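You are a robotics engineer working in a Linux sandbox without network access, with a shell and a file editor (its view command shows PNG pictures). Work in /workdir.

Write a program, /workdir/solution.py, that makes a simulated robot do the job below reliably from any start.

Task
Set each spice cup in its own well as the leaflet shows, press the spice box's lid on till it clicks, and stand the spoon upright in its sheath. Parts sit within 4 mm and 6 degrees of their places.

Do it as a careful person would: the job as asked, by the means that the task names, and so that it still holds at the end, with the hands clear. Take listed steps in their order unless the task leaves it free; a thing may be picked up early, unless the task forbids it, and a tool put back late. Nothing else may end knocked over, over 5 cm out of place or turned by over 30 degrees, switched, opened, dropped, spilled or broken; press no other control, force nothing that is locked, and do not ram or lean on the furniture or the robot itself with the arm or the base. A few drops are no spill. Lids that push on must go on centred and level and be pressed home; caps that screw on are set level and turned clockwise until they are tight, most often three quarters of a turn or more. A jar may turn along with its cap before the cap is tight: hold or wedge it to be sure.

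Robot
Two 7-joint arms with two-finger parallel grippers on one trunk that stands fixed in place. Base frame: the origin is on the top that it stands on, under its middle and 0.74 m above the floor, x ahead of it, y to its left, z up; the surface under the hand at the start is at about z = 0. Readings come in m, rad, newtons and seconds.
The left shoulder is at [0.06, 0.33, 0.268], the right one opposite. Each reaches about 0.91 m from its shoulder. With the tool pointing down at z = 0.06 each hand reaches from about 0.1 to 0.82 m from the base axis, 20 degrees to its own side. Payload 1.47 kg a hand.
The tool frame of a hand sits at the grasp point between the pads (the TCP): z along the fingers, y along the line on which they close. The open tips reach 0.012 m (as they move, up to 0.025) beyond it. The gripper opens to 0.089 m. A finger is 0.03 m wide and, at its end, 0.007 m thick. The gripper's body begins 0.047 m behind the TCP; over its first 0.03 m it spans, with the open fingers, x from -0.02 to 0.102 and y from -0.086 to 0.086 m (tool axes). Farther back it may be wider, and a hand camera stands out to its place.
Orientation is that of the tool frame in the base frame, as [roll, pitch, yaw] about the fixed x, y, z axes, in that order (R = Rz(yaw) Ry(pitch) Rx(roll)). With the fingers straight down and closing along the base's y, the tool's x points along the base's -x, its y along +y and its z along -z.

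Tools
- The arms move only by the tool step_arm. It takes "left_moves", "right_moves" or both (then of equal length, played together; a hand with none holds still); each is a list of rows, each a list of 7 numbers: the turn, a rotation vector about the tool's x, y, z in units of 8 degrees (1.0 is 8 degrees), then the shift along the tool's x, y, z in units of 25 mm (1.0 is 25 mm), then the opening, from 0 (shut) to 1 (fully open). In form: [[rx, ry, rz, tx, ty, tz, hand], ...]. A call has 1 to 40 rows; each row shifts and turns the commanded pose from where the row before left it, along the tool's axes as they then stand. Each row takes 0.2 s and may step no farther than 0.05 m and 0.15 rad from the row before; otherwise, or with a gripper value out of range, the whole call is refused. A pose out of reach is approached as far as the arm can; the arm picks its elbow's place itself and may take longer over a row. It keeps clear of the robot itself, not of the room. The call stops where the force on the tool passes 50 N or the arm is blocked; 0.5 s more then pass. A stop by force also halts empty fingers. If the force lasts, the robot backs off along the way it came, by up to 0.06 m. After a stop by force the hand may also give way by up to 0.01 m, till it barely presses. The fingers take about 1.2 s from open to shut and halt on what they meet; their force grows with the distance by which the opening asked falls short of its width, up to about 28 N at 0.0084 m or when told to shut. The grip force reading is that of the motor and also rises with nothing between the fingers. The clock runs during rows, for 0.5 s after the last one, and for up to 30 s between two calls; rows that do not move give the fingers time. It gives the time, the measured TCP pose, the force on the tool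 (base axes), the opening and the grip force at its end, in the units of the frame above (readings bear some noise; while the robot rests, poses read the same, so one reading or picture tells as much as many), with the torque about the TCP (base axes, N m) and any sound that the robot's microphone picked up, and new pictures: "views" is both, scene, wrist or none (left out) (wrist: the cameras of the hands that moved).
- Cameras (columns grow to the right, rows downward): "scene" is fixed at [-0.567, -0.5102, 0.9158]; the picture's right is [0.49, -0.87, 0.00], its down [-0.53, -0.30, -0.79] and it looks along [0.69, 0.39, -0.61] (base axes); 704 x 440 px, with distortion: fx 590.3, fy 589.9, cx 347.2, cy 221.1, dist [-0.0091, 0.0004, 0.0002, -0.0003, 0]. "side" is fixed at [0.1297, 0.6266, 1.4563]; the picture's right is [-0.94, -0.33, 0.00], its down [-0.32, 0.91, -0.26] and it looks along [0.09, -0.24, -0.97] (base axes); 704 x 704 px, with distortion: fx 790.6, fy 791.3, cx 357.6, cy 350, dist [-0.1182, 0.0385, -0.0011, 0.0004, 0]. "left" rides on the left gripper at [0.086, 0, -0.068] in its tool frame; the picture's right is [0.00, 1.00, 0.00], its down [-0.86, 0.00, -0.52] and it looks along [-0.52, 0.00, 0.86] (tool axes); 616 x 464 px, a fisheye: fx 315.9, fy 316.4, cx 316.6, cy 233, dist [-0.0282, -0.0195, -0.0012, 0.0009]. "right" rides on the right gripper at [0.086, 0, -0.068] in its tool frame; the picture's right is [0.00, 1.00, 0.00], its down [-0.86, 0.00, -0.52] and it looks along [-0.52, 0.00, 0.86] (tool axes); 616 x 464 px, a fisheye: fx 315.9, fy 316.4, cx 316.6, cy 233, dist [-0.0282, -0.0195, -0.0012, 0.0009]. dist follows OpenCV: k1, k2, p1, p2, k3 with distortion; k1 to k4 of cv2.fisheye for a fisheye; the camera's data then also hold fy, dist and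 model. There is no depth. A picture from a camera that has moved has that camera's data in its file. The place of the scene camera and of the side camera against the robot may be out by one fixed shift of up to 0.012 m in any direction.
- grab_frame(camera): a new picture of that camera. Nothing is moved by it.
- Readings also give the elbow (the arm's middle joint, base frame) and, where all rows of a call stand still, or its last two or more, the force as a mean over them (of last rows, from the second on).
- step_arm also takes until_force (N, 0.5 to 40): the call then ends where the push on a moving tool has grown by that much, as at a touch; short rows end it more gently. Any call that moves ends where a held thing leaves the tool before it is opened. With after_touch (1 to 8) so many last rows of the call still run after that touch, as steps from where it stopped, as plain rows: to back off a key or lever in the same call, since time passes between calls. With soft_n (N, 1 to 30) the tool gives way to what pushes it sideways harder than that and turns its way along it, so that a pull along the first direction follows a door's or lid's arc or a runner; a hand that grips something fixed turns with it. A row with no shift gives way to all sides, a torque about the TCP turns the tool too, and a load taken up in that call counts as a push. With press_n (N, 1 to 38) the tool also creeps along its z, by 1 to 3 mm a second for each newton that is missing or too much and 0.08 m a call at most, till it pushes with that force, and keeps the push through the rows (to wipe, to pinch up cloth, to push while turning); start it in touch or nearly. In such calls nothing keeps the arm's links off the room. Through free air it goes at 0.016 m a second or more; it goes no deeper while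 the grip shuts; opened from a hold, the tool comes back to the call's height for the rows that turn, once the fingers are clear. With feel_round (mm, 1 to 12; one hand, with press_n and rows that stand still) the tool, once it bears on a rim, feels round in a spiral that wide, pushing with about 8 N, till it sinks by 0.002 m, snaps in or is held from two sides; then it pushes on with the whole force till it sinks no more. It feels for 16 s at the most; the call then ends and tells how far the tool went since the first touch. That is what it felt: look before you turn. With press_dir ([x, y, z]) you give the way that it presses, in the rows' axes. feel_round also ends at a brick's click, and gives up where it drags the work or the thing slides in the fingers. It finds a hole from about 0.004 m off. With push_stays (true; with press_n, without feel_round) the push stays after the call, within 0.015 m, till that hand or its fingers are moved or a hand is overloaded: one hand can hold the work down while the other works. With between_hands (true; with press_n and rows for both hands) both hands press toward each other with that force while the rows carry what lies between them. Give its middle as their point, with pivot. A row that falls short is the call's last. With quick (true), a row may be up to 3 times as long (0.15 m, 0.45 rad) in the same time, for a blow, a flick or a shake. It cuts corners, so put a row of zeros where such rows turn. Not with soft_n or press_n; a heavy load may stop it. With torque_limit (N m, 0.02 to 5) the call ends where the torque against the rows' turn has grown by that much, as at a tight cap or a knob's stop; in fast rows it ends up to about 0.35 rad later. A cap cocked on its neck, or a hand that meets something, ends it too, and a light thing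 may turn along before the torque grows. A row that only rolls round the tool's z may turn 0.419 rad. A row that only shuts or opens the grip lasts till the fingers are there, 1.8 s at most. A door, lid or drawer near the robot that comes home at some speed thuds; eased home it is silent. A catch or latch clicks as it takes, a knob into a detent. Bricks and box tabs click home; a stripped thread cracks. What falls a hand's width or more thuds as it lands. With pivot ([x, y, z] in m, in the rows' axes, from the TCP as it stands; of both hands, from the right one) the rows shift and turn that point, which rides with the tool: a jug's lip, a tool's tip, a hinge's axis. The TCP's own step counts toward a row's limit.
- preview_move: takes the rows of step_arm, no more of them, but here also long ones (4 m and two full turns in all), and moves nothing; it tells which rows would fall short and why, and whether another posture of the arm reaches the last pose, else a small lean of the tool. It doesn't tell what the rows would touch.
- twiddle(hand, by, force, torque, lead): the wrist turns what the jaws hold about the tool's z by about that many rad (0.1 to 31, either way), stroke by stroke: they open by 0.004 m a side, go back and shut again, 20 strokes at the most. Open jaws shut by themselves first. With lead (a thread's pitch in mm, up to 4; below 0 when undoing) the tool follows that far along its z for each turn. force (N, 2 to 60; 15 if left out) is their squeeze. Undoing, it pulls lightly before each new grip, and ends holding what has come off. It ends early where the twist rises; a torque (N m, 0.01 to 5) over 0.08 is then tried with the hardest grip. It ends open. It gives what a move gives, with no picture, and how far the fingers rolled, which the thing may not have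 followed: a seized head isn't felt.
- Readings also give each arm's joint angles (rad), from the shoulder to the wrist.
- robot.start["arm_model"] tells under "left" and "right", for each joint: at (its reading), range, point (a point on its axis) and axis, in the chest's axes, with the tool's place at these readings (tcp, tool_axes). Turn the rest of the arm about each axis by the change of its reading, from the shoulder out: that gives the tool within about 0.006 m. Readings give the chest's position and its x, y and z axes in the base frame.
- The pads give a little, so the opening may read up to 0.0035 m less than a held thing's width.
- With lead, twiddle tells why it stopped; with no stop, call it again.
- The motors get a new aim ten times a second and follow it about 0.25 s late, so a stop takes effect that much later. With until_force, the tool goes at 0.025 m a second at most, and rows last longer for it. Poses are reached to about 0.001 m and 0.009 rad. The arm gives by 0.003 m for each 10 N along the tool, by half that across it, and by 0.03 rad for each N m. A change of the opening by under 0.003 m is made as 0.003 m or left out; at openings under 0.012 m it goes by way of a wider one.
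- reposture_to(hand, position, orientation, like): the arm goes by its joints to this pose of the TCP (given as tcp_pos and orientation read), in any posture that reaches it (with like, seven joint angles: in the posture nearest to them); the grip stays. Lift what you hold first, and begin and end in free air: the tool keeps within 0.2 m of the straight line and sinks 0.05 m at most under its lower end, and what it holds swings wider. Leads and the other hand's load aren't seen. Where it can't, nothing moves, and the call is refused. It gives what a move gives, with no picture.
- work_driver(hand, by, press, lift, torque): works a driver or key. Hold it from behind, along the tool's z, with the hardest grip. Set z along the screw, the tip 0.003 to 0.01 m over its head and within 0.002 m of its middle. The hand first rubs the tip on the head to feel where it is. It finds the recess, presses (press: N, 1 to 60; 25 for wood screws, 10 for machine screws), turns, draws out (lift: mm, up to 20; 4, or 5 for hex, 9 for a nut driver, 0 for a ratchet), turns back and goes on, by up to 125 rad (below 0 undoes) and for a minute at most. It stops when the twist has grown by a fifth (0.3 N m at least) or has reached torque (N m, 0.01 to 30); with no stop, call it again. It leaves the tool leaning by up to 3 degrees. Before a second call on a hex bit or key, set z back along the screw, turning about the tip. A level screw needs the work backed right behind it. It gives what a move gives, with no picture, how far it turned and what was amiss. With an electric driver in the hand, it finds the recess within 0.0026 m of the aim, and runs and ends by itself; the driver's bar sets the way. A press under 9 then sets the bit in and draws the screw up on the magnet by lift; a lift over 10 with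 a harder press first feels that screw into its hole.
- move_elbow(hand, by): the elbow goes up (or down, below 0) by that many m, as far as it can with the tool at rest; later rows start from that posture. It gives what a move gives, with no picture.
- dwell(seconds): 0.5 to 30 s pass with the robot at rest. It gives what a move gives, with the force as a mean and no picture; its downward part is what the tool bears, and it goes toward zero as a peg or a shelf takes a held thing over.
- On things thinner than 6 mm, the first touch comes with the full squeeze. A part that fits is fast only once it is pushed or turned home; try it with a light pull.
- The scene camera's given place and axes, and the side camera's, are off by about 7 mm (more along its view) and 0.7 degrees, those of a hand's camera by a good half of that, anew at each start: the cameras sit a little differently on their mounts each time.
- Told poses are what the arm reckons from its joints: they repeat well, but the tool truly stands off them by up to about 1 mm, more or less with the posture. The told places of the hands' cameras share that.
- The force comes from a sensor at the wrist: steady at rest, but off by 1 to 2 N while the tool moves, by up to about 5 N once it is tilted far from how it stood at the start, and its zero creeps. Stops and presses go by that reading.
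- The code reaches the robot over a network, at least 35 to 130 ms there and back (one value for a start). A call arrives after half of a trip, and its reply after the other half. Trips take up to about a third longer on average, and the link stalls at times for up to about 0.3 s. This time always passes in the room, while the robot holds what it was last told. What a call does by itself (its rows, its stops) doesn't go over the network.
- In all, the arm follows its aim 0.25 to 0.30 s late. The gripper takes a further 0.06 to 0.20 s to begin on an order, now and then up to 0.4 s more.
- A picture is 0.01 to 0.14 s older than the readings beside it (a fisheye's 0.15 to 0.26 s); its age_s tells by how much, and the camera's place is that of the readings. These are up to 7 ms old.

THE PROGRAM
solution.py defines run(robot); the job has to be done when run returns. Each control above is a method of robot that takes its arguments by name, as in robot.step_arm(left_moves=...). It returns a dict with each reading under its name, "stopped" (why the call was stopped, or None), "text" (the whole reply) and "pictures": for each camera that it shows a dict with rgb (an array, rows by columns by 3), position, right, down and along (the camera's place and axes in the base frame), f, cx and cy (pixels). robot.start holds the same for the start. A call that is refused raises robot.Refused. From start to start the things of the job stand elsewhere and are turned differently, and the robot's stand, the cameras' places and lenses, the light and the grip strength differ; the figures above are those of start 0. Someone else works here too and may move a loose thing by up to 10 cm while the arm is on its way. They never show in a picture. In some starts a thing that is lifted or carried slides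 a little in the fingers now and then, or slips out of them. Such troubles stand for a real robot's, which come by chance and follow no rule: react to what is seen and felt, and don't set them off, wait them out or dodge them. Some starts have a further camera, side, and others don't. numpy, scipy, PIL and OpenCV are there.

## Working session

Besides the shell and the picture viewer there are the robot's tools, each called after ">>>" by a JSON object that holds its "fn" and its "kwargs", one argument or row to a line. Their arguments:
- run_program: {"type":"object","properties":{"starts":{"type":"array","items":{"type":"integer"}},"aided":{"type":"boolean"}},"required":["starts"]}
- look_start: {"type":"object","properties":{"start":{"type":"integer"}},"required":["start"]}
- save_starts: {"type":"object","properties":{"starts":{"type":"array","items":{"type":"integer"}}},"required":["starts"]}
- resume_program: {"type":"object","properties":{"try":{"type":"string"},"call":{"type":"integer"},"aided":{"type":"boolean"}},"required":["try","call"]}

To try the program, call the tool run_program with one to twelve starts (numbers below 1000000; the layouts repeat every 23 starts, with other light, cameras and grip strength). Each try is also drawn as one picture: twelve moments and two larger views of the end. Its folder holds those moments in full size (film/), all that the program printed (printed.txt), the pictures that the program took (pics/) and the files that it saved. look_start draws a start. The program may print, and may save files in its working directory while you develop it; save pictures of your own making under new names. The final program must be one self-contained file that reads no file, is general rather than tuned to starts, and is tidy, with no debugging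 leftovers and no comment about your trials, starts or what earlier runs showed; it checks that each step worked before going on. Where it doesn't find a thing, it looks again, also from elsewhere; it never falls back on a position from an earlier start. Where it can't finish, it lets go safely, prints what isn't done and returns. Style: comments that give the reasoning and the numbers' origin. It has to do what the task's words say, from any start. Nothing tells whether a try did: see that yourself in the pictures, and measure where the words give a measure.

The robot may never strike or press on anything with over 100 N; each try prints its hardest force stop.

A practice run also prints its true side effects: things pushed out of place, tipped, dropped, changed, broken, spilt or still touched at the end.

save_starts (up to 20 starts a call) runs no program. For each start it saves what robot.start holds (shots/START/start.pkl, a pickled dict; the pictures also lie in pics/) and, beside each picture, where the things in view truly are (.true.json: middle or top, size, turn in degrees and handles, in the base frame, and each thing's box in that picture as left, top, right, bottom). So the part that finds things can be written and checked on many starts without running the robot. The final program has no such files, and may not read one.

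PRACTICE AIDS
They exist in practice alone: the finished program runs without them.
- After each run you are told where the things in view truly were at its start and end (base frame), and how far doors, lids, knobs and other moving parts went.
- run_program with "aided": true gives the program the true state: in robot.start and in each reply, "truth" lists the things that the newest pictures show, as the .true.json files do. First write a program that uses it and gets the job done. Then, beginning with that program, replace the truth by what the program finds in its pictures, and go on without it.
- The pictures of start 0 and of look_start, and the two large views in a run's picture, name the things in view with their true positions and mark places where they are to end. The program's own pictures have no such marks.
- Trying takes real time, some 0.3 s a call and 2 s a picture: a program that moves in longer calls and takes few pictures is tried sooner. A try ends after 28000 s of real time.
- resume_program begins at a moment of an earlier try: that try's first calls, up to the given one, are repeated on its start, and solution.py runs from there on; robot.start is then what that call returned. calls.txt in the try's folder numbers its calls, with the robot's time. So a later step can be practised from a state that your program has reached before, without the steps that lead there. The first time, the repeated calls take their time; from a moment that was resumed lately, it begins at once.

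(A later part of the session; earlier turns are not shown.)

```bash
cd /workdir; cat src/c_find.py
```

```text
# --------------------------------------------------------------------------- finding the parts

# A cup's rim is a bright line, but round the white salt only its outer edge shows.
CUP_RIMS = [Edge(ring(CUP_RIM[0], CUP_H), "white", "ridge"),
            Edge(ring(CUP_RIM[1], CUP_H), "white", "fall"),
            Edge(ring(CUP_RIM[1], CUP_H), "grey", "step")]
# In shade the rim is dull, and the edge of the darker spice within it shows best.
FALLEN_RIMS = [*CUP_RIMS[:2], Edge(ring(SPICE_R, CUP_H), "white", "rise")]
CUP_BODY = np.vstack([ring(CUP_FOOT_R, 0), cylinder(CUP_R, 0.004, CUP_H)])
LID_EDGES = [Edge(ring(radius, LID_H), "white", kind)
             for radius, kind in zip(LID_RING, ("rise", "fall"))]
BOX_OUTLINE = Edge(ring(BOX_R - 0.001, BOX_SHOULDER), "white", "fall")
SHEATH_EDGE = Edge(ring(SHEATH_HOLE_R, SHEATH_TOP, (SHEATH_OUT, 0.0)), "grey", "rise")
CLOSED_BOX_EDGES = [SHEATH_EDGE, *(edge._replace(points=edge.points + [0, 0, LID_HOME])
                                   for edge in LID_EDGES)]
STAND_BODY = block(*[[-STAND_HALF, STAND_HALF]] * 2, [0.0, STAND_H])
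# The handle with its rounded ends, and the bowl as half an ellipsoid with its back toward y.
SPOON_BODIES = [np.vstack([cylinder(HANDLE_R, 0.0025, HANDLE_L - 0.0025),
                           cylinder(HANDLE_R - 0.002, 0.0, HANDLE_L)]),
                np.vstack([ring(np.cos(rise), np.sin(rise), count=16) for rise in (0, 0.5, 1, 1.4)])
                [:, [0, 2, 1]] * [BOWL_HALF_W, BOWL_DEPTH, BOWL_HALF_L]
                + [0.0, BOWL_FACE, SPOON_L - BOWL_HALF_L]]

SLIDES = [0.01, 0.01, 0, 0, 0, 0]  # the slack of a round thing that stands on the table
SLIDES_AND_TURNS = [0.01, 0.01, 0, 0.1, 0, 0]
TUMBLES = [0.01, 0.01, 0.01, 0, 0.2, 0.2]  # that of a round thing that has fallen


def best_fit(fits, quality, shown=0.5):
    good = [fit for fit in fits if fit.quality > quality and fit.shown > shown]
    return max(good, key=lambda fit: fit.quality * fit.shown, default=None)


def fit_cup(views, start, slack, place=frame, hidden=(), rims=CUP_RIMS):
    return max((fit_edges(views, [rim], start, slack, place, hidden, (6, 3, 2.5)) for rim in rims),
               key=lambda fit: fit.quality)


def fit_lid(views, start, slack, place=frame, hidden=()):
    return fit_edges(views, LID_EDGES, start, slack, place, hidden)


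def fit_spoon(views, start, slack, place=frame, hidden=()):
    return fit_cover(views, SPOON_BODIES, [start], slack, place, hidden)


def fit_box(views, box, filled=(), hidden=(), slack=SLIDES_AND_TURNS, calibrate=False):
    """Fit the box by its rim, its sheath and its empty wells; to calibrate, the mount too."""
    edges = [Edge(ring(WELL_R, WELL_TOP, well_centre(np.zeros(6), well)), "grey", "step")
             for well in WELLS.values() if well not in filled]
    edges += [Edge(ring(RIM_R, RIM_TOP), "white", "ridge"), SHEATH_EDGE]
    hidden = [*hidden, *(cylinder(CUP_R + 0.003, WELL_TOP, FLOOR + CUP_H, well_centre(box, well))
                         for well in filled)]
    if not calibrate:
        return fit_edges(views, edges, box, slack, hidden=hidden)
    # A hand's camera sits about 4 mm and 0.4 degrees off its told place.
    return fit_edges(views, edges, [*box, *views[0].mount], slack + [0.004] * 3 + [0.4 * DEG] * 3,
                     hidden=hidden, reaches=(12, 8, 4, 2.5))


def sheath_turns(view, foot):
    """The directions from the box's foot in which the picture may show the black sheath."""
    turns = np.arange(0, 360, 2) * DEG
    tints = [view.tint_at(disc(0.8 * SHEATH_R, foot[2] + 0.9 * SHEATH_TOP, spot))
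             for spot in foot[:2] + SHEATH_OUT * unit(turns)]
    light = np.array([np.nan if tint is None else tint[2] for tint in tints])
    # The sheath has under two thirds of the brightness of the table 12 degrees to each side.
    dark = np.nan_to_num(np.minimum(np.roll(light, 6), np.roll(light, -6)) - light)
    return turns[(dark == ndimage.maximum_filter(dark, 21, mode="wrap")) & (dark > 0.4)]


def spot_box(view, filled=(), hidden=()):
    """Search the picture for a disc of the box's size with the sheath at its side."""
    fits = []
    for centre in round_patches(view, RIM_TOP, (0.05, 0.095), (0.108, 0.125), 0.004)[:3]:
        # Its height is left free to take up the error of a camera that is not calibrated yet.
        foot = fit_edges([view], [BOX_OUTLINE], upright(centre), [0.01] * 3 + [0] * 3,
                         hidden=hidden, reaches=(20, 10, 5)).x
        for turn in sheath_turns(view, foot):
            fit = fit_box([view], upright(foot, turn=turn), filled, hidden, calibrate=True)
            if abs(fit.x[3] - turn) < 8 * DEG:
                fits.append(fit._replace(x=fit.x[:6]))
    return best_fit(fits, 0.68, 0.3 if filled else 0.5)


def spot_closed_box(view, hidden=()):
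    lid = spot_lid(view, LID_HOME)
    turns = sheath_turns(view, upright(lid.x)) if lid else []
    return best_fit([fit_edges([view], CLOSED_BOX_EDGES, upright(lid.x, turn=turn),
                               SLIDES_AND_TURNS, hidden=hidden) for turn in turns], 0.65)


def spice_gap(tint, name):
    """How far a colour is from that of a spice.

    Brightness counts less, as it changes with shade, and so does the last of a vivid colour's
    weakest channel, which is mostly noise and glare.
    """
    tint, usual = (np.clip(each, -0.8, 0.9) for each in (tint, SPICE_TINTS[name]))
    return np.linalg.norm((tint - usual) * [1, 1, 0.4], axis=-1)


def spice_tint(view, cup):
    return view.tint_at(put(disc(0.6 * CUP_R, CUP_H - 0.002), *frame(cup)))


def spot_cups(view):
    """The cups that stand on the table, each as its place and the colour of its spice."""
    cups = []
    for centre in round_patches(view, CUP_H, (0, 0.022), (0.03, 0.04), 0.002):
        tint = spice_tint(view, upright(centre))
        if tint is not None and min(spice_gap(tint, name) for name in WELLS) < 0.4:
            fit = fit_cup([view], upright(centre), SLIDES, rims=CUP_RIMS[:2])
            tint = spice_tint(view, fit.x)
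            # Other round things match a rim along three quarters of it at the most.
            if fit.quality > 0.8 and fit.shown > 0.6 and tint is not None:
                cups.append((fit.x, tint))
    return cups


def spot_lid(view, height=0.0):
    centres = round_patches(view, height + LID_H, LID_RING, (0.108, 0.125), 0.004)[:3]
    # The box, which is as big, matches half of these edges at the most.
    return best_fit([fit_lid([view], upright(centre, height), SLIDES) for centre in centres], 0.65)


def fit_stand(views, stand):
    """Fit the stand with the spoon in it, whose bowl may face any of its four sides."""
    bodies = [STAND_BODY, *(body + [0, 0, FLOOR] for body in SPOON_BODIES)]
    stand = fit_cover(views, bodies, [stand], [0.005, 0.005, 0, 0.4, 0, 0]).x
    fits = [fit_cover(views, bodies, [upright(stand, turn=stand[3] + quarter * np.pi / 2)],
                     [0.001, 0.001, 0, 0.03, 0, 0]) for quarter in range(4)]
    return max(fits, key=lambda fit: fit.quality)


def spot_stand(view, cups):
    """Brown spices are of the wood's colour, so the places of the cups are passed over."""
    fits = []
    for centre in round_patches(view, STAND_H, (0, 0.02), (0.035, 0.045), 0.002):
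        tint = view.tint_at(disc(0.7 * STAND_HALF, STAND_H, centre))
        if (tint is not None and np.linalg.norm(tint[:2] - WOOD_TINT) < 0.25
                and all(distance(cup, centre) > 0.035 for cup in cups)):
            fits.append(fit_stand([view], upright(centre)))
    return best_fit(fits, 0.9)


def ovals(layer, levels):
    """The outlines of the patches that are oval where the layer is cut at one of the levels."""
    for level in levels:
        for outline in cv2.findContours(np.uint8(layer > level), cv2.RETR_LIST,
                                        cv2.CHAIN_APPROX_SIMPLE)[0]:
            sums = cv2.moments(outline)
            if (area := sums["m00"]) > 300:
                spread = np.array([[sums["mu20"], sums["mu11"]], [sums["mu11"], sums["mu02"]]]) / area
                # No shape of the same spread is as big as the ellipse; a square has 0.955 of it.
                if area > 0.965 * 4 * np.pi * np.sqrt(np.linalg.det(spread)):
                    yield (np.array([sums["m10"], sums["m01"]]) / area
                           + ring(2, 0)[:, :2] @ np.linalg.cholesky(spread).T)


def guess_mouths(view, name):
    """Places for a cup whose spice is an oval of its own colour or, in shade, a dark one.

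    A disc's outline tells its distance and its slant, but not to which side it slants.
    """
    light = np.log(cv2.GaussianBlur(view.layers["white"], (0, 0), 1) + 4)
    for outline in (*ovals(spice_gap(view.tint, name), (0.2, 0.3, 0.45, 0.6)),
                    *ovals(light, np.arange(2, 5.5, 0.15))):
        rays = view.rays(outline)
        sight = rays.sum(0) / np.linalg.norm(rays.sum(0))
        spread, ways = np.linalg.eigh(np.cov(rays.T, bias=True))
        mouth = view.eye + sight * SPICE_R / np.sqrt(2 * spread[2])
        slant = np.arccos(np.sqrt(spread[1] / spread[2]))
        for side in (1, -1):
            axis = side * np.sin(slant) * ways[:, 1] - np.cos(slant) * sight
            yield tilted(mouth - CUP_H * axis, axis)


def fit_mouths(views, name, near, hidden):
    """Fits of a cup at any tilt, by its rim. Each comes with the number of views that face it."""
    tried = []
    for place in (each for view in views for each in guess_mouths(view, name)):
        foot, axes = frame(place)
        mouth, lowest = foot + CUP_H * axes[:, 2], put(CUP_BODY, foot, axes)[:, 2].min()
        if (distance(place, near) > 0.12 or not -0.015 < lowest < 0.055
                or any(np.linalg.norm(np.r_[foot, mouth] - other) < 0.006 for other in tried)):
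            continue
        tried.append(np.r_[foot, mouth])
        facing = [view for view in views if (view.eye - mouth) @ axes[:, 2]
                  > np.cos(75 * DEG) * np.linalg.norm(view.eye - mouth)]
        if facing:
            yield fit_cup(facing, place, TUMBLES, hidden=hidden, rims=FALLEN_RIMS), len(facing)


def fit_overturned(views, near, hidden):
    """Fits of a cup on its side, where shade takes the colour from its spice, or upside down.

    Its steel mirrors the table, and stands out only on top, where it mirrors the ceiling.
    """
    fit_outline = partial(fit_cover, views, hidden=hidden, layer="thing")
    fit = fit_outline([ring(CUP_FOOT_R, CUP_H)], [upright(near)], SLIDES)
    yield fit._replace(x=tilted([*fit.x[:2], CUP_H], [0, 0, -1]))

    arc = CUP_R * unit(np.linspace(40, 140, 7) * DEG) + [0, CUP_R]
    top_and_mouth = [np.array([[end * CUP_H / 2, *point] for end in (1, -1) for point in arc]),
                     ring(CUP_R, CUP_H / 2, (0, CUP_R))[:, [2, 0, 1]]]
    for turn in np.arange(0, 360, 60) * DEG:
        fit = fit_outline(top_and_mouth, [upright(near, turn=turn)], [0.01, 0.01, 0, 0.4, 0, 0])
        axis = np.append(unit(fit.x[3]), 0)
        yield fit._replace(x=tilted(np.append(fit.x[:2], CUP_R) - CUP_H / 2 * axis, axis))


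def spot_fallen_cup(views, name, near, lookalikes, known):
    """The fit with the most in its favour.

    One view is matched just as well by the wrong slant, and about half of any by chance.
    """
    found = [*fit_mouths(views, name, near, lookalikes),
             *((fit, len(views)) for fit in fit_overturned(views, near, known))]
    rated = [((fit.quality - 0.5) * fit.shown * count, fit) for fit, count in found
             if fit.quality > 0.62 and fit.shown > 0.4]
    print("fallen cup", [(round(e, 2), round(f.quality, 2), round(f.shown, 2), round(tilt_of(f.x) / DEG)) for e, f in rated])  # DEV
    return max(rated, key=lambda each: each[0], default=(0, None))[1]


def spot_fallen_lid(views, near):
    """A lid comes down about where it was let go, but one side may stay up on the box."""
    axes = [(0, 0, 1), *((*(0.22 * unit(side * 60 * DEG)), 1) for side in range(6))]
    fits = [fit_edges(views, LID_EDGES, tilted([*near[:2], 0.02], axis), TUMBLES,
                      reaches=(30, 20, 10, 5, 2.5)) for axis in axes]
    print("fallen lid", [(round(f.quality, 2), round(f.shown, 2), round(tilt_of(f.x) / DEG)) for f in fits])  # DEV
    return best_fit(fits, 0.6, 0.3)


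def spot_fallen_spoon(views, near, hidden):
    """Keep the cells of space that are wood from all sides, and fit the spoon along their length."""
    ticks, heights = np.arange(-0.12, 0.12, 0.003), np.arange(0.002, 0.115, 0.003)
    cells = np.stack(np.meshgrid(near[0] + ticks, near[1] + ticks, heights), -1)
    wood = np.array([view.values(view.layers["wood"] * view.masked(hidden), view.project(cells), 0)
                     for view in views])
    solid = (wood.min(0) >= 0) & ((wood > 0).sum(0) >= min(3, len(views)))
    labels, _ = ndimage.label(solid, np.ones((3, 3, 3)))
    fits = []
    for label in np.flatnonzero(np.bincount(labels[solid], minlength=1) > 40):
        lump = cells[labels == label]
        middle, length = lump.mean(0), np.linalg.eigh(np.cov(lump.T))[1][:, 2]
        # The bowl is never down in a hole, so the foot is reckoned from its end.
        starts = [tilted(middle + (((lump - middle) @ axis).max() - SPOON_L) * axis, axis, turn)
                  for axis in (length, -length) for turn in np.arange(0, 360, 30) * DEG]
        fits.append(fit_cover(views, SPOON_BODIES, starts, [0.003] * 3 + [0.3, 0.05, 0.05],
                             hidden=hidden))
    print("fallen spoon", [(round(f.quality, 2), round(f.shown, 2), round(tilt_of(f.x) / DEG)) for f in fits])  # DEV
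    return best_fit(fits, 0.65, 0.3)
```

```bash
cd /workdir; cat src/d_arm.py src/e_table.py
```

```text
# ------------------------------------------------------------------------------------ the arms

# yaw is the direction of the hand's camera side; lean tilts the hand's body toward that side.
Pose = namedtuple("Pose", "x y z yaw lean", defaults=[0.0])

TRAVEL_Z = 0.17  # puts the fingertips 4 cm over the spoon, the tallest of the parts
# Heading, reach and height at which a hand can turn round, clear of the wall and the leaflet,
REST = {"left": (60 * DEG, 0.28, 0.34), "right": (25 * DEG, 0.26, 0.34)}
# and at which it is out of the other's way, even where that one works beyond the middle.
IDLE = {"left": (70 * DEG, 0.28, 0.4), "right": (12 * DEG, 0.26, 0.52)}
# The arm as its arm_model gives it: upper arm, forearm and hand, each as (along, across).
UPPER_ARM, FOREARM, HAND = (0.293, 0.0525), (0.3425, 0.0775), (0.247, 0.076)
TWISTS = np.arange(-165, 166, 5) * DEG  # 10 degrees short of the last joint's stops
# With the fingertips at the table, a hand that leans farther touches it with wrist or camera.
LEANS = np.arange(-60, 26, 5) * DEG


def tool_axes(yaw, lean):
    return Rotation.from_euler("yxz", [-lean, np.pi, yaw]).as_matrix()


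def backed(pose, by):
    """The pose drawn back along the fingers."""
    return Pose(*(pose[:3] - by * tool_axes(pose.yaw, pose.lean)[:, 2]), pose.yaw, pose.lean)


class Arm:
    def __init__(self, robot, name):
        self.robot, self.name, self.reply = robot, name, robot.start
        model = robot.start["arm_model"][name]
        self.shoulder = np.add(model["point"][0], robot.start["chest position"])
        self.handed = -np.sign(model["axis"][0][2])  # the sense in which joints 1 and 7 count
        told = robot.start["pictures"][name]
        camera = np.array([told["right"], told["down"], told["along"]]).T
        self.mount = np.r_[(told["position"] - self.read("tcp_pos")) @ self.axes,
                           Rotation.from_matrix(self.axes.T @ camera).as_rotvec()]
        self.opening = FULL_OPENING
        self.hold = None
        self.clicks = 0

    def read(self, reading):
        return np.array(self.reply[f"{self.name}_{reading}"])

    @property
    def axes(self):
        return Rotation.from_euler("xyz", self.read("orientation")).as_matrix()

    @property
    def pose(self):
        axes = self.axes
        return Pose(*self.read("tcp_pos"), np.arctan2(axes[0, 1], -axes[1, 1]),
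                    np.arcsin(-axes[2, 0]))

    @property
    def foot(self):
        """Where the held part's foot is."""
        return self.hold.frame(self.read("tcp_pos"), self.axes)[0]

    def heading(self, place):
        return np.arctan2(place[1] - self.shoulder[1], place[0] - self.shoulder[0])

    def polar(self, pose):
        """A pose as heading and reach from the shoulder, height, twist off the heading and lean."""
        heading = self.heading(pose)
        return np.array([heading, distance(pose, self.shoulder), pose.z,
                         wrap(pose.yaw - heading), pose.lean])

    def at(self, heading, reach, z, twist=0.0, lean=0.0):
        return Pose(*(self.shoulder[:2] + reach * unit(heading)), z, heading + twist, lean)

    def over(self, place, z, twist=0.0):
        """The upright pose nearest over a place at which the hand has room to turn right round.

        It then sweeps 0.135 m, which has to miss both the arm's own base and the mast's pole.
        """
        place = [max(place[0], 0.14), place[1]]
        span = 0.97 * (np.hypot(*UPPER_ARM) + np.hypot(*FOREARM))  # the elbow stays a little bent
        farthest = HAND[1] + np.sqrt(span ** 2 - (z + HAND[0] - self.shoulder[2]) ** 2)
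        return self.at(self.heading(place), np.clip(distance(place, self.shoulder), 0.25, farthest),
                       z, np.clip(wrap(twist), *TWISTS[[0, -1]]))

    def path(self, goal, step=0.03):
        """Poses up to the goal, on an arc round the arm's base and without winding the wrist."""
        start = self.polar(self.pose)
        wound = self.handed * self.read("joint angles")[6]
        start[3] = wound + wrap(start[3] - wound)
        way = self.polar(goal) - start
        length = np.linalg.norm([way[0] * (start[1] + max(way[1], 0)), way[1], way[2]])
        count = int(np.ceil(max(1, length / step, np.hypot(way[0] + way[3], way[4]) / 0.12)))
        return [self.at(*(start + way * part)) for part in np.arange(1, count + 1) / count]

    def rows(self, poses):
        rows, tcp, axes = [], self.read("tcp_pos"), self.axes
        for pose in poses:
            aim = tool_axes(pose.yaw, pose.lean)
            turn = Rotation.from_matrix(axes.T @ aim).as_rotvec() / (8 * DEG)
            rows.append([*turn, *((pose[:3] - tcp) @ axes / 0.025), self.opening / FULL_OPENING])
            tcp, axes = np.array(pose[:3]), aim
        return np.array(rows).tolist()

    def reaches(self, first, *more):
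        """Whether the arm can go to these poses in turn. A preview's rows may be long ones."""
        rows = self.rows([*self.path(first)[::-4][::-1], *more])
        return "fall short" not in self.robot.preview_move(**{f"{self.name}_moves": rows})["text"]

    def step(self, rows, **options):
        try:
            self.reply = self.robot.step_arm(**{f"{self.name}_moves": rows}, **options)
        except self.robot.Refused as refusal:
            raise Setback(f"a move was refused: {refusal}") from refusal
        self.clicks += "snap" in (self.reply.get("heard") or "")
        if self.hold and ("left the tool" in (self.reply["stopped"] or "")
                          or self.read("grip_width") < 0.4 * self.hold.part.width):
            name, place, self.hold = self.hold.name, upright(self.foot), None
            raise Slip(name, place)

    def go(self, goal, step=0.03):
        poses = self.path(goal, step)
        for first in range(0, len(poses), 40):
            self.step(self.rows(poses[first:first + 40]))
            if self.reply["stopped"]:
                raise Setback(f"the {self.name} arm was stopped: {self.reply['stopped']}")
        if np.linalg.norm(np.subtract(self.pose[:3], goal[:3])) > 0.006:
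            raise Setback(f"the {self.name} arm fell short")

    def lift(self, by, step=0.015):
        self.go(self.pose._replace(z=self.pose.z + by), step)

    def feel(self, goal, force=4.0):
        """Creep toward the goal till something is touched; returns how far it still is."""
        self.step(self.rows(self.path(goal, 0.003)[:40]), until_force=force)
        return np.linalg.norm(np.subtract(self.pose[:3], goal[:3]))

    def grip(self, opening):
        self.opening = opening
        self.step([[0.0] * 6 + [opening / FULL_OPENING]])
        return float(self.read("grip_width"))

    def look(self):
        """A picture after a still row, since the picture is older than the pose given with it."""
        self.step([[0.0] * 6 + [self.opening / FULL_OPENING]], views="wrist")
        return View(self.reply["pictures"][self.name], self.mount, self.read("tcp_pos"), self.axes,
                    float(self.read("grip_width")))

    def square_up(self):
        """With the hand upright, bring the elbow back into the vertical plane through it."""
        if max(abs(self.read("joint angles")[[2, 4]])) < 0.2:
            return
        heading, reach, z, twist, _ = self.polar(self.pose)
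        out, up = reach - HAND[1], z + HAND[0] - self.shoulder[2]
        upper, fore, span = np.hypot(*UPPER_ARM), np.hypot(*FOREARM), np.hypot(out, up)
        at_shoulder, at_elbow = np.arccos(np.clip(
            [(upper ** 2 + span ** 2 - fore ** 2) / (2 * upper * span),
             (upper ** 2 + fore ** 2 - span ** 2) / (2 * upper * fore)], -1, 1))
        crank, fore_crank = np.arctan2(*UPPER_ARM[::-1]), np.arctan2(*FOREARM[::-1])
        pitch = np.pi / 2 - np.arctan2(up, out) - at_shoulder - crank
        bend = np.pi - at_elbow + crank + fore_crank
        joints = [-self.handed * heading, pitch, 0, bend, 0, np.pi - pitch - bend,
                  self.handed * twist]
        with suppress(self.robot.Refused):  # the arm then works on as it stands
            self.reply = self.robot.reposture_to(
                hand=self.name, position=self.read("tcp_pos").tolist(),
                orientation=self.read("orientation").tolist(), like=np.array(joints).tolist())

    def rise(self, z=TRAVEL_Z):
        """Draw the hand back along its fingers, then out from the base and upright at height z."""
        if self.pose.z < 0.13:
            self.go(backed(self.pose, min(0.09, 0.14 - self.pose.z)), 0.02)
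        _, _, height, twist, lean = self.polar(self.pose)
        goal = self.over(self.pose, max(height, z), twist)
        if abs(lean) > 3 * DEG or np.linalg.norm(np.subtract(goal[:3], self.pose[:3])) > 0.01:
            self.go(goal)

    def park(self):
        self.rise(REST[self.name][2])
        self.go(self.at(*REST[self.name]), 0.04)
        self.square_up()


# A part that is carried: how to fit it, convex bodies that cover all of it that is not glass, its
# radius and height, how far above its foot the fingertips take it, the opening that they come
# with, the width that they then read, and the scatter in the measure of its swing in the hand.
Part = namedtuple("Part", "fit bodies radius height grip opening width scatter")
# 18 mm of a cup's wall are a firm hold and leave the fingertips 6 mm over the wells' plate.
CUP = Part(fit_cup, [cylinder(CUP_R + 0.002, 0, CUP_H)], CUP_R, CUP_H, CUP_H - 0.018,
           0.07, 0.0505, 2 * DEG)
LID_SECTION = [(LID_RING[0] - 0.002, LID_H), (LID_R, LID_H), (LID_R, 0), (LID_R - 0.007, 0)]
LID = Part(fit_lid, [np.array([[*(r * unit((step + end) * 15 * DEG)), z] for r, z in LID_SECTION
                               for end in (0, 1)]) for step in range(24)],
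           LID_R, KNOB_TOP, LID_H + 0.0035, 0.05, 0.0276, 0.8 * DEG)
# This puts the pads on the top of the handle, which is thicker than the bowl above it.
SPOON = Part(fit_spoon, SPOON_BODIES, BOWL_HALF_W, SPOON_L, 0.056, 0.04, 0.0096, 4 * DEG)
# A cup on its side, to be taken by its two ends; its turn is square to its axis.
LYING_CUP = CUP._replace(height=2 * CUP_R, grip=CUP_R, width=CUP_H - 0.001)
# The spoon as it is taken where it lies too close to something for the usual hold.
CRAMPED_SPOON = SPOON._replace(grip=0.02, opening=0.025)
PARTS = {"lid": LID, "spoon": SPOON, **dict.fromkeys(WELLS, CUP)}


class Hold:
    """How a part at some place is taken by a hand of that yaw and lean, and then sits in it.

    x is where its gripped point is in the tool's axes, its turn against the hand's yaw, its roll
    about the tool's x and the hand's lean at which it is upright.
    """

    def __init__(self, name, place, yaw, lean=0.0, aside=0.0, opening=None, part=None):
        self.name, self.place, self.yaw, self.part = name, place, yaw, part or PARTS[name]
        self.opening = opening or self.part.opening
        tilt, roll = tilts_for(place, yaw)
        deeper = 0.0
        if self.part is CUP:  # the fingertips have to pass the widest line of one that is lying
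            deeper = 0.4 * CUP_R * max(0.0, np.sin(tilt - lean))
        elif self.part is LID:  # the corners of slanting fingertips have to stay off its glass
            deeper = -FINGER_HALF * abs(np.tan(tilt - lean))
        self.depth = self.part.height - self.part.grip + 2 * abs(deeper)  # how far it is in the hand
        self.x = np.array([aside, 0, tip_reach(self.part.width) - deeper, place[3] - yaw, roll,
                           lean - tilt])
        self.grain = None

    def frame(self, tcp, axes, x=None):
        x = self.x if x is None else x
        own = axes @ tool_axes(0, x[5]).T @ Rotation.from_euler("zx", x[3:5]).as_matrix()
        return put(x[:3], tcp, axes) - self.part.grip * own[:, 2], own

    def pose(self, place, yaw):
        """The hand's pose that has the part at that place, or as near its tilt as it can lean."""
        lean = max(self.x[5] + tilts_for(place, yaw)[0], LEANS[0])
        offset, _ = self.frame(np.zeros(3), tool_axes(yaw, lean))
        return Pose(*(place[:3] - offset), yaw, lean)

    @property
    def grasp(self):
        return self.pose(self.place, self.yaw)

    def resting(self, spot, yaw):
        """A place in which the part can be left: upright if the hand can lean so far, else lying.

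        A cup rights itself from 35 degrees. The spoon is laid as flat as the hand can.
        """
        least, most = LEANS[[0, -1]] - self.x[5]
        if self.name != "spoon" and least < 35 * DEG:
            return upright(spot)
        tilt = np.clip(most if most > -least else least, -np.pi / 2, np.pi / 2)
        return tilted([*spot, self.part.width / 2], [*(np.sin(tilt) * unit(yaw)), np.cos(tilt)])

    def bodies(self, view):
        return [put(body, *self.frame(view.tcp, view.axes)) for body in self.part.bodies]

    def close_on(self, pose, view):
        """The fingers have just shut on the part, and so centred and squared it."""
        gripped = put(np.array([0, 0, self.part.grip]), *frame(self.place))
        self.x[:3] = (gripped - view.tcp) @ view.axes * [1, 0, 1]
        self.x[4:] = 0.0, pose.lean - tilts_for(self.place, pose.yaw)[0]
        self.grain = self._grain(view, self.x)

    def measure(self, view, lookalikes):
        """Flat pads leave a part free to slide along them and to swing about their line."""
        if self.part is CUP:
            x = self._follow_grain(view)
        else:
            slack = [0.0005 + 0.004 * abs(np.sin(self.x[5])), 0.001, 0.004, 0, 0.01, 0.08]
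            fit = self.part.fit([view.unmasked()], self.x, slack,
                                lambda x: self.frame(view.tcp, view.axes, x),
                                lookalikes if self.part is SPOON else ())
            print("hold", self.name, ((fit.x - self.x) * 1e3).round(1), round(fit.quality, 2), round(fit.shown, 2))  # DEV
            if self.part is SPOON and fit.shown < 0.7:  # against the spices it has no outline
                return
            x = fit.x if fit.quality > 0.45 else None
        if x is None:
            raise Unseen(f"the {self.name} cannot be made out in the hand")
        if abs(x[2] - self.x[2]) > 0.0015 or abs(x[5] - self.x[5]) > self.part.scatter:  # DEV
            print("MOVED in hand", self.name, ((x - self.x) * 1e3).round(1).tolist())  # DEV
        self.x[[0, 2]] = x[[0, 2]]
        if abs(x[5] - self.x[5]) > self.part.scatter:
            self.x[5] = x[5]

    def _follow_grain(self, view):
        """The pads hide too much of a cup's rim, so it is followed by the grain of its spice."""
        def match(x):
            # A swing shifts the grain much as a slide does, and is the less likely of the two.
            return np.corrcoef(self.grain, self._grain(view, x))[0, 1] - abs(x[5] - self.x[5])

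        # The grain matches itself by 0.45 or more, and by chance by up to 0.25.
        if match(self.x) > 0.45:
            return self.x
        best = max((self.x + [0, 0, slide, 0, 0, swing * DEG] for swing in np.arange(-12, 13, 1.5)
                    for slide in np.arange(-0.008, 0.014, 0.0004)), key=match)
        print("grain", round(match(self.x), 2), round(match(best), 2))  # DEV
        return best if match(best) > 0.3 else None

    def _grain(self, view, x):
        patch = block(*[np.arange(-0.015, 0.015, 0.0007)] * 2, [CUP_H - 0.004])
        return view.values(view.layers["grain"],
                           view.project(put(patch, *self.frame(view.tcp, view.axes, x))))

# ----------------------------------------------------------------------------------- the table

CELL = 0.005
GRID = np.stack(np.meshgrid(np.arange(-0.2, 1.05, CELL), np.arange(-0.6, 0.95, CELL),
                            indexing="ij"), -1)  # a little more than the hands reach
MARGIN = 0.015  # the room that the hand likes to have from the things round it

# The robot's mast as upright cylinders (x, y, radius, top): its foot, the two ends of the plate
# on that, and the pole, which leans back by 14 degrees.
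MAST = [(0, 0, 0.045, 0.1), (0.05, 0, 0.037, 0.1), (-0.09, 0, 0.04, 0.1),
        *((-0.02 - 0.25 * (top - 0.2), 0, 0.025, top) for top in (0.2, 0.3, 0.4, 0.5))]


def hand_points(pose, width=FULL_OPENING):
    """Points on the outside of the hand."""
    tip, across = tip_reach(width), np.array([-1, 1])
    along = [-FINGER_HALF, 0, FINGER_HALF]
    points = np.vstack([
        block(along, across * (width / 2 + TIP_THICK), [tip]),
        block(along, across * (width / 2 + FINGER_THICK), [tip - TIP_LENGTH]),
        block(along, across * (width / 2 + 0.03), [-0.03]),  # the fingers' linkage
        block([-0.02, 0, 0.02], across * (width / 2 + 0.042), [-0.047]),
        block([0.05, 0.075, 0.102], [-0.025, 0, 0.025], [-0.047]),  # the camera
        block([0.115], across * 0.025, [-0.08]),
        block([-0.04, 0.04], [-0.055, 0, 0.055], [-0.075]),  # the body
        *(ring(0.05, back, count=16) for back in np.arange(-0.2, -0.09, 0.02)),
        ring(HAND[1] + 0.045, -HAND[0], count=16)])  # the wrist, to whichever side it stands out
    return put(points, np.array(pose[:3]), tool_axes(pose.yaw, pose.lean))


class Table:
    """What is known of the table: the places of the parts and where it was seen to be bare."""

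    def __init__(self):
        self.box = None
        self.loose = {}  # places of the standing cups, the lid, and the spoon in its stand
        self.lost = {}  # last known places of parts that slipped or are no longer seen there
        self.stand = None  # its place once the spoon is out of it
        self.seated = []  # the cups in their wells
        self.closed = False
        self.bare = np.zeros(GRID.shape[:2], bool)
        self.room = None

    @property
    def filled(self):
        return [WELLS[name] for name in self.seated]

    def home(self, name):
        """Where a part is to be set down. The leaflet has the spoon's bowl edgewise to the box."""
        if name == "lid":
            return upright(self.box, LID_REST)
        if name == "spoon":
            return upright(sheath_centre(self.box), FLOOR, self.box[3])
        return upright(well_centre(self.box, WELLS[name]), FLOOR)

    def is_home(self, name, place):
        """A lid with one side up on the box's rim is tilted by only 2 degrees."""
        return (np.linalg.norm(place[:3] - self.home(name)[:3]) < 0.004
                and tilt_of(place) < (1.2 * DEG if name == "lid" else UPRIGHT_ENOUGH))

    def lose(self, name, place):
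        self.loose.pop(name, None)
        self.lost[name] = place

    def confirm_box(self, view, hidden=()):
        """Measure the box afresh; False if it is no longer where it was."""
        if self.closed:  # the lid's height depends on how far it has been pressed
            fit = fit_edges([view], CLOSED_BOX_EDGES, self.box, [0.003, 0.003, 0.001, 0.01, 0, 0],
                            hidden=hidden)
        else:
            fit = fit_box([view], self.box, self.filled, hidden, [0.003, 0.003, 0, 0.01, 0, 0])
        print("box", ((fit.x - self.box) * 1e3).round(1), round(fit.quality, 2), round(fit.shown, 2))  # DEV
        if fit.quality < 0.55 or distance(fit.x, self.box) > 0.004:
            return False
        self.box = upright(fit.x, turn=fit.x[3])
        return True

    def spot_box(self, view, hidden=()):
        """Search the whole picture for the box; says whether it was found."""
        fit = spot_closed_box(view, hidden) if self.closed else spot_box(view, self.filled, hidden)
        if fit:
            self.box = fit.x
        return bool(fit) and self.confirm_box(view, hidden)

    def posts(self, without=None):
        """The mast and the parts as upright cylinders (x, y, radius, top)."""
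        posts = [*MAST, (*self.box[:2], BOX_R, BOX_SHOULDER),
                 (*sheath_centre(self.box), SHEATH_R, SHEATH_TOP)]
        posts += [(*well_centre(self.box, well), CUP_R, FLOOR + CUP_H) for well in self.filled]
        stand = (np.sqrt(2) * STAND_HALF, STAND_H)
        sizes = {"lid": [(LID_R, LID_H), (KNOB_R, KNOB_TOP)],
                 "spoon": [stand, (BOWL_HALF_W, FLOOR + SPOON_L)]}
        if self.closed:
            posts += [(*self.box[:2], radius, LID_REST + top) for radius, top in sizes["lid"]]
        if self.stand is not None:
            posts.append((*self.stand[:2], *stand))
        for name, place in self.loose.items():
            if name != without:
                posts += [(*place[:2], *size) for size in sizes.get(name, [(CUP_R, CUP_H)])]
        return np.array(posts)

    def lookalikes(self):
        """Bodies round the known things that could be taken for a fallen part, or hide some of it."""
        cups = [*map(self.home, self.seated),
                *(place for name, place in self.loose.items() if name in WELLS)]
        bodies = [put(ring(CUP_R + 0.003, CUP_H), *frame(cup)) for cup in cups]
        bodies.append(cylinder(SHEATH_R, 0, SHEATH_TOP, sheath_centre(self.box)))
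        return bodies + [put(1.1 * STAND_BODY, *frame(stand))
                         for stand in (self.stand, self.loose.get("spoon")) if stand is not None]

    def bodies(self):
        """The mast and the known parts, 4 mm oversize."""
        return [cylinder(radius + 0.004, 0, top + 0.004, centre)
                for *centre, radius, top in self.posts()]

    def strays(self, views):
        """Places of unknown things as big as a cup or the spoon, where the table was bare."""
        found = []
        for view in views:
            things = ndimage.binary_opening((view.layers["thing"] > 0) & view.masked(self.bodies()))
            labels, _ = ndimage.label(things)
            sizes = np.bincount(labels.ravel(), things.ravel())
            sizes[labels[~ndimage.binary_erosion(view.clear, iterations=2)]] = 0  # these go on unseen
            for label in np.flatnonzero(sizes > 100):
                rays = view.rays(np.argwhere(labels == label)[:, ::-1])
                # What shows of such a thing is about a cup's radius up.
                patch = view.eye + rays * (CUP_R - view.eye[2]) / np.minimum(rays[:, 2:], -0.01)
                spot = patch.mean(0)
                if (0.015 < distance(patch, spot).max() < 0.07 and self.room_at(patch).min() > 0
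                        and all(distance(spot, other) > 0.04 for other in found)):
                    found.append(spot)
        print("strays", np.round(found, 3).tolist())  # DEV
        return found

    def note(self, views, wanted=(*WELLS, "lid", "spoon")):
        """Take in what the pictures show; returns the names of the loose parts seen."""
        def slant(view, place):
            return distance(view.eye, place) / view.eye[2]

        sightings = sorted(((slant(view, place), place, tint) for view in views
                            for place, tint in spot_cups(view)
                            if distance(place, self.box) > BOX_R), key=lambda each: each[0])
        cups = []  # each cup's place comes from its steepest view, its colour from them all
        for _, place, _ in sightings:
            if all(distance(place, other) > CUP_R for other, _ in cups):
                tints = [tint for _, at, tint in sightings if distance(at, place) < CUP_R]
                cups.append((place, np.median(tints, 0)))
        seen = self._name_cups(cups)

        finders = {"lid": spot_lid}
        if self.stand is None:  # from above, the stand looks much the same without the spoon
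            finders["spoon"] = partial(spot_stand, cups=[place for place, _ in cups])
        for name in set(finders) & set(wanted):
            fits = [(view, fit.x) for view in views if (fit := finders[name](view))
                    and distance(fit.x, self.box) > BOX_R]
            if fits:
                seen[name] = min(fits, key=lambda each: slant(*each))[1]
        self.loose.update(seen)
        self._map_bare(views)
        return set(seen)

    def _name_cups(self, cups):
        """Match cups to spices, one each, by colour; a cup that has not moved tends to its name."""
        names = [name for name in WELLS if name not in self.seated]
        if not cups or not names:
            return {}
        gaps = np.array([[spice_gap(tint, name) for name in names] for _, tint in cups])
        moved = np.array([[name in self.loose and distance(place, self.loose[name]) > CUP_R
                           for name in names] for place, _ in cups])
        return {names[column]: cups[row][0]
                for row, column in zip(*linear_sum_assignment(gaps + 0.1 * moved))
                if gaps[row, column] < 0.4}

    def _map_bare(self, views):
        """Whatever is neither table nor a known part (leaflet, jar, robot) counts as tall."""
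        for view in views:
            pixels = view.project(np.dstack([GRID, np.zeros(GRID.shape[:2])]))
            self.bare |= ((view.values(view.layers["table"], pixels) > 0.5)
                          & view.values(view.clear, pixels, 0)
                          & (distance(GRID, view.eye) < 1.6 * view.eye[2]))
        for *centre, radius, _ in self.posts():
            self.bare |= distance(GRID, centre) < radius + 0.01
        # Specks and slivers under 35 mm across are shadows and glints.
        bare = cv2.morphologyEx(self.bare.astype(np.uint8), cv2.MORPH_CLOSE, np.ones((7, 7))) > 0
        self.room = CELL * (ndimage.distance_transform_edt(bare) - ndimage.distance_transform_edt(~bare))

    def room_at(self, points):
        """Distance to the nearest tall thing; below zero inside it."""
        cells = (points[..., :2] - GRID[0, 0]) / CELL
        return ndimage.map_coordinates(self.room, [cells[..., 0], cells[..., 1]], order=1)

    def tall_room(self, points):
        """The room that these points have from tall things; the leaflet's top is 0.27 m up."""
        low = points[points[:, 2] < 0.27]
        return 1.0 if self.room is None else self.room_at(low).min(initial=1.0)

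    def crowding(self, points, without=None, margin=MARGIN):
        """A cost for coming within the margin of parts and within 40 mm of tall things.

        Meeting a part costs more than several near misses. Tall things count little, as they lean
        away.
        """
        posts = self.posts(without)
        gaps = np.maximum(distance(points[:, None], posts) - posts[:, 2],
                          points[:, None, 2] - posts[:, 3]).min(0)
        return (np.sum(np.maximum(0, 1 - gaps / margin) ** 2) + 3 * np.sum(gaps < 0)
                + 0.15 * max(0, 1 - self.tall_room(points) / 0.04) ** 2)

    def clear_height(self, path, radius):
        """The height for the foot of a part that is carried along these points.

        It clears by 12 mm whatever the part draws near to, and always the height of a cup, in
        case one was moved into the way. No higher, so that a part that slips has not far to fall.
        """
        posts = self.posts()
        gaps = distance(np.array(path)[:, None], posts) - posts[:, 2] - radius
        near = gaps.min(0) < np.clip(gaps[0] - 0.002, 0.005, 0.03)
        return max([FLOOR + CUP_H, *posts[near, 3]]) + 0.012

    def free_spots(self, arm, radius):
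        """The best places on the arm's side to set down such a part, each with a cost."""
        spots = GRID[::6, ::6].reshape(-1, 2)
        posts = self.posts()
        gap = (distance(spots[:, None], posts) - posts[:, 2]).min(1) - radius
        reach = distance(spots, arm.shoulder)
        lack = sum(np.maximum(0, want) for want in
                   (0.05 - gap, radius + 0.07 - self.room_at(spots), 0.25 - reach, reach - 0.6,
                    0.16 - spots[:, 0], -np.sign(arm.shoulder[1]) * spots[:, 1] - 0.05))
        costs = 20 * lack + distance(spots, arm.pose)
        return [(costs[index], spots[index]) for index in np.argsort(costs)[:50]]

    def finger_room(self, pose, width):
        """The least gap from fingers that are down in the box to its rim or to a cup in it."""
        tips, fingers = (put(block(np.linspace(-FINGER_HALF, FINGER_HALF, 7),
                                   np.array([-1, 1]) * (width / 2 + thick), [0]),
                             np.array(pose[:3]), tool_axes(pose.yaw, 0))
                         for thick in (TIP_THICK, FINGER_THICK))
        # RIM_R is the middle of a wall that is 3 mm thick.
        return min([RIM_R - 0.0015 - distance(tips, self.box).max(),
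                    *(distance(fingers, well_centre(self.box, well)).min() - CUP_R
                      for well in self.filled)])
```

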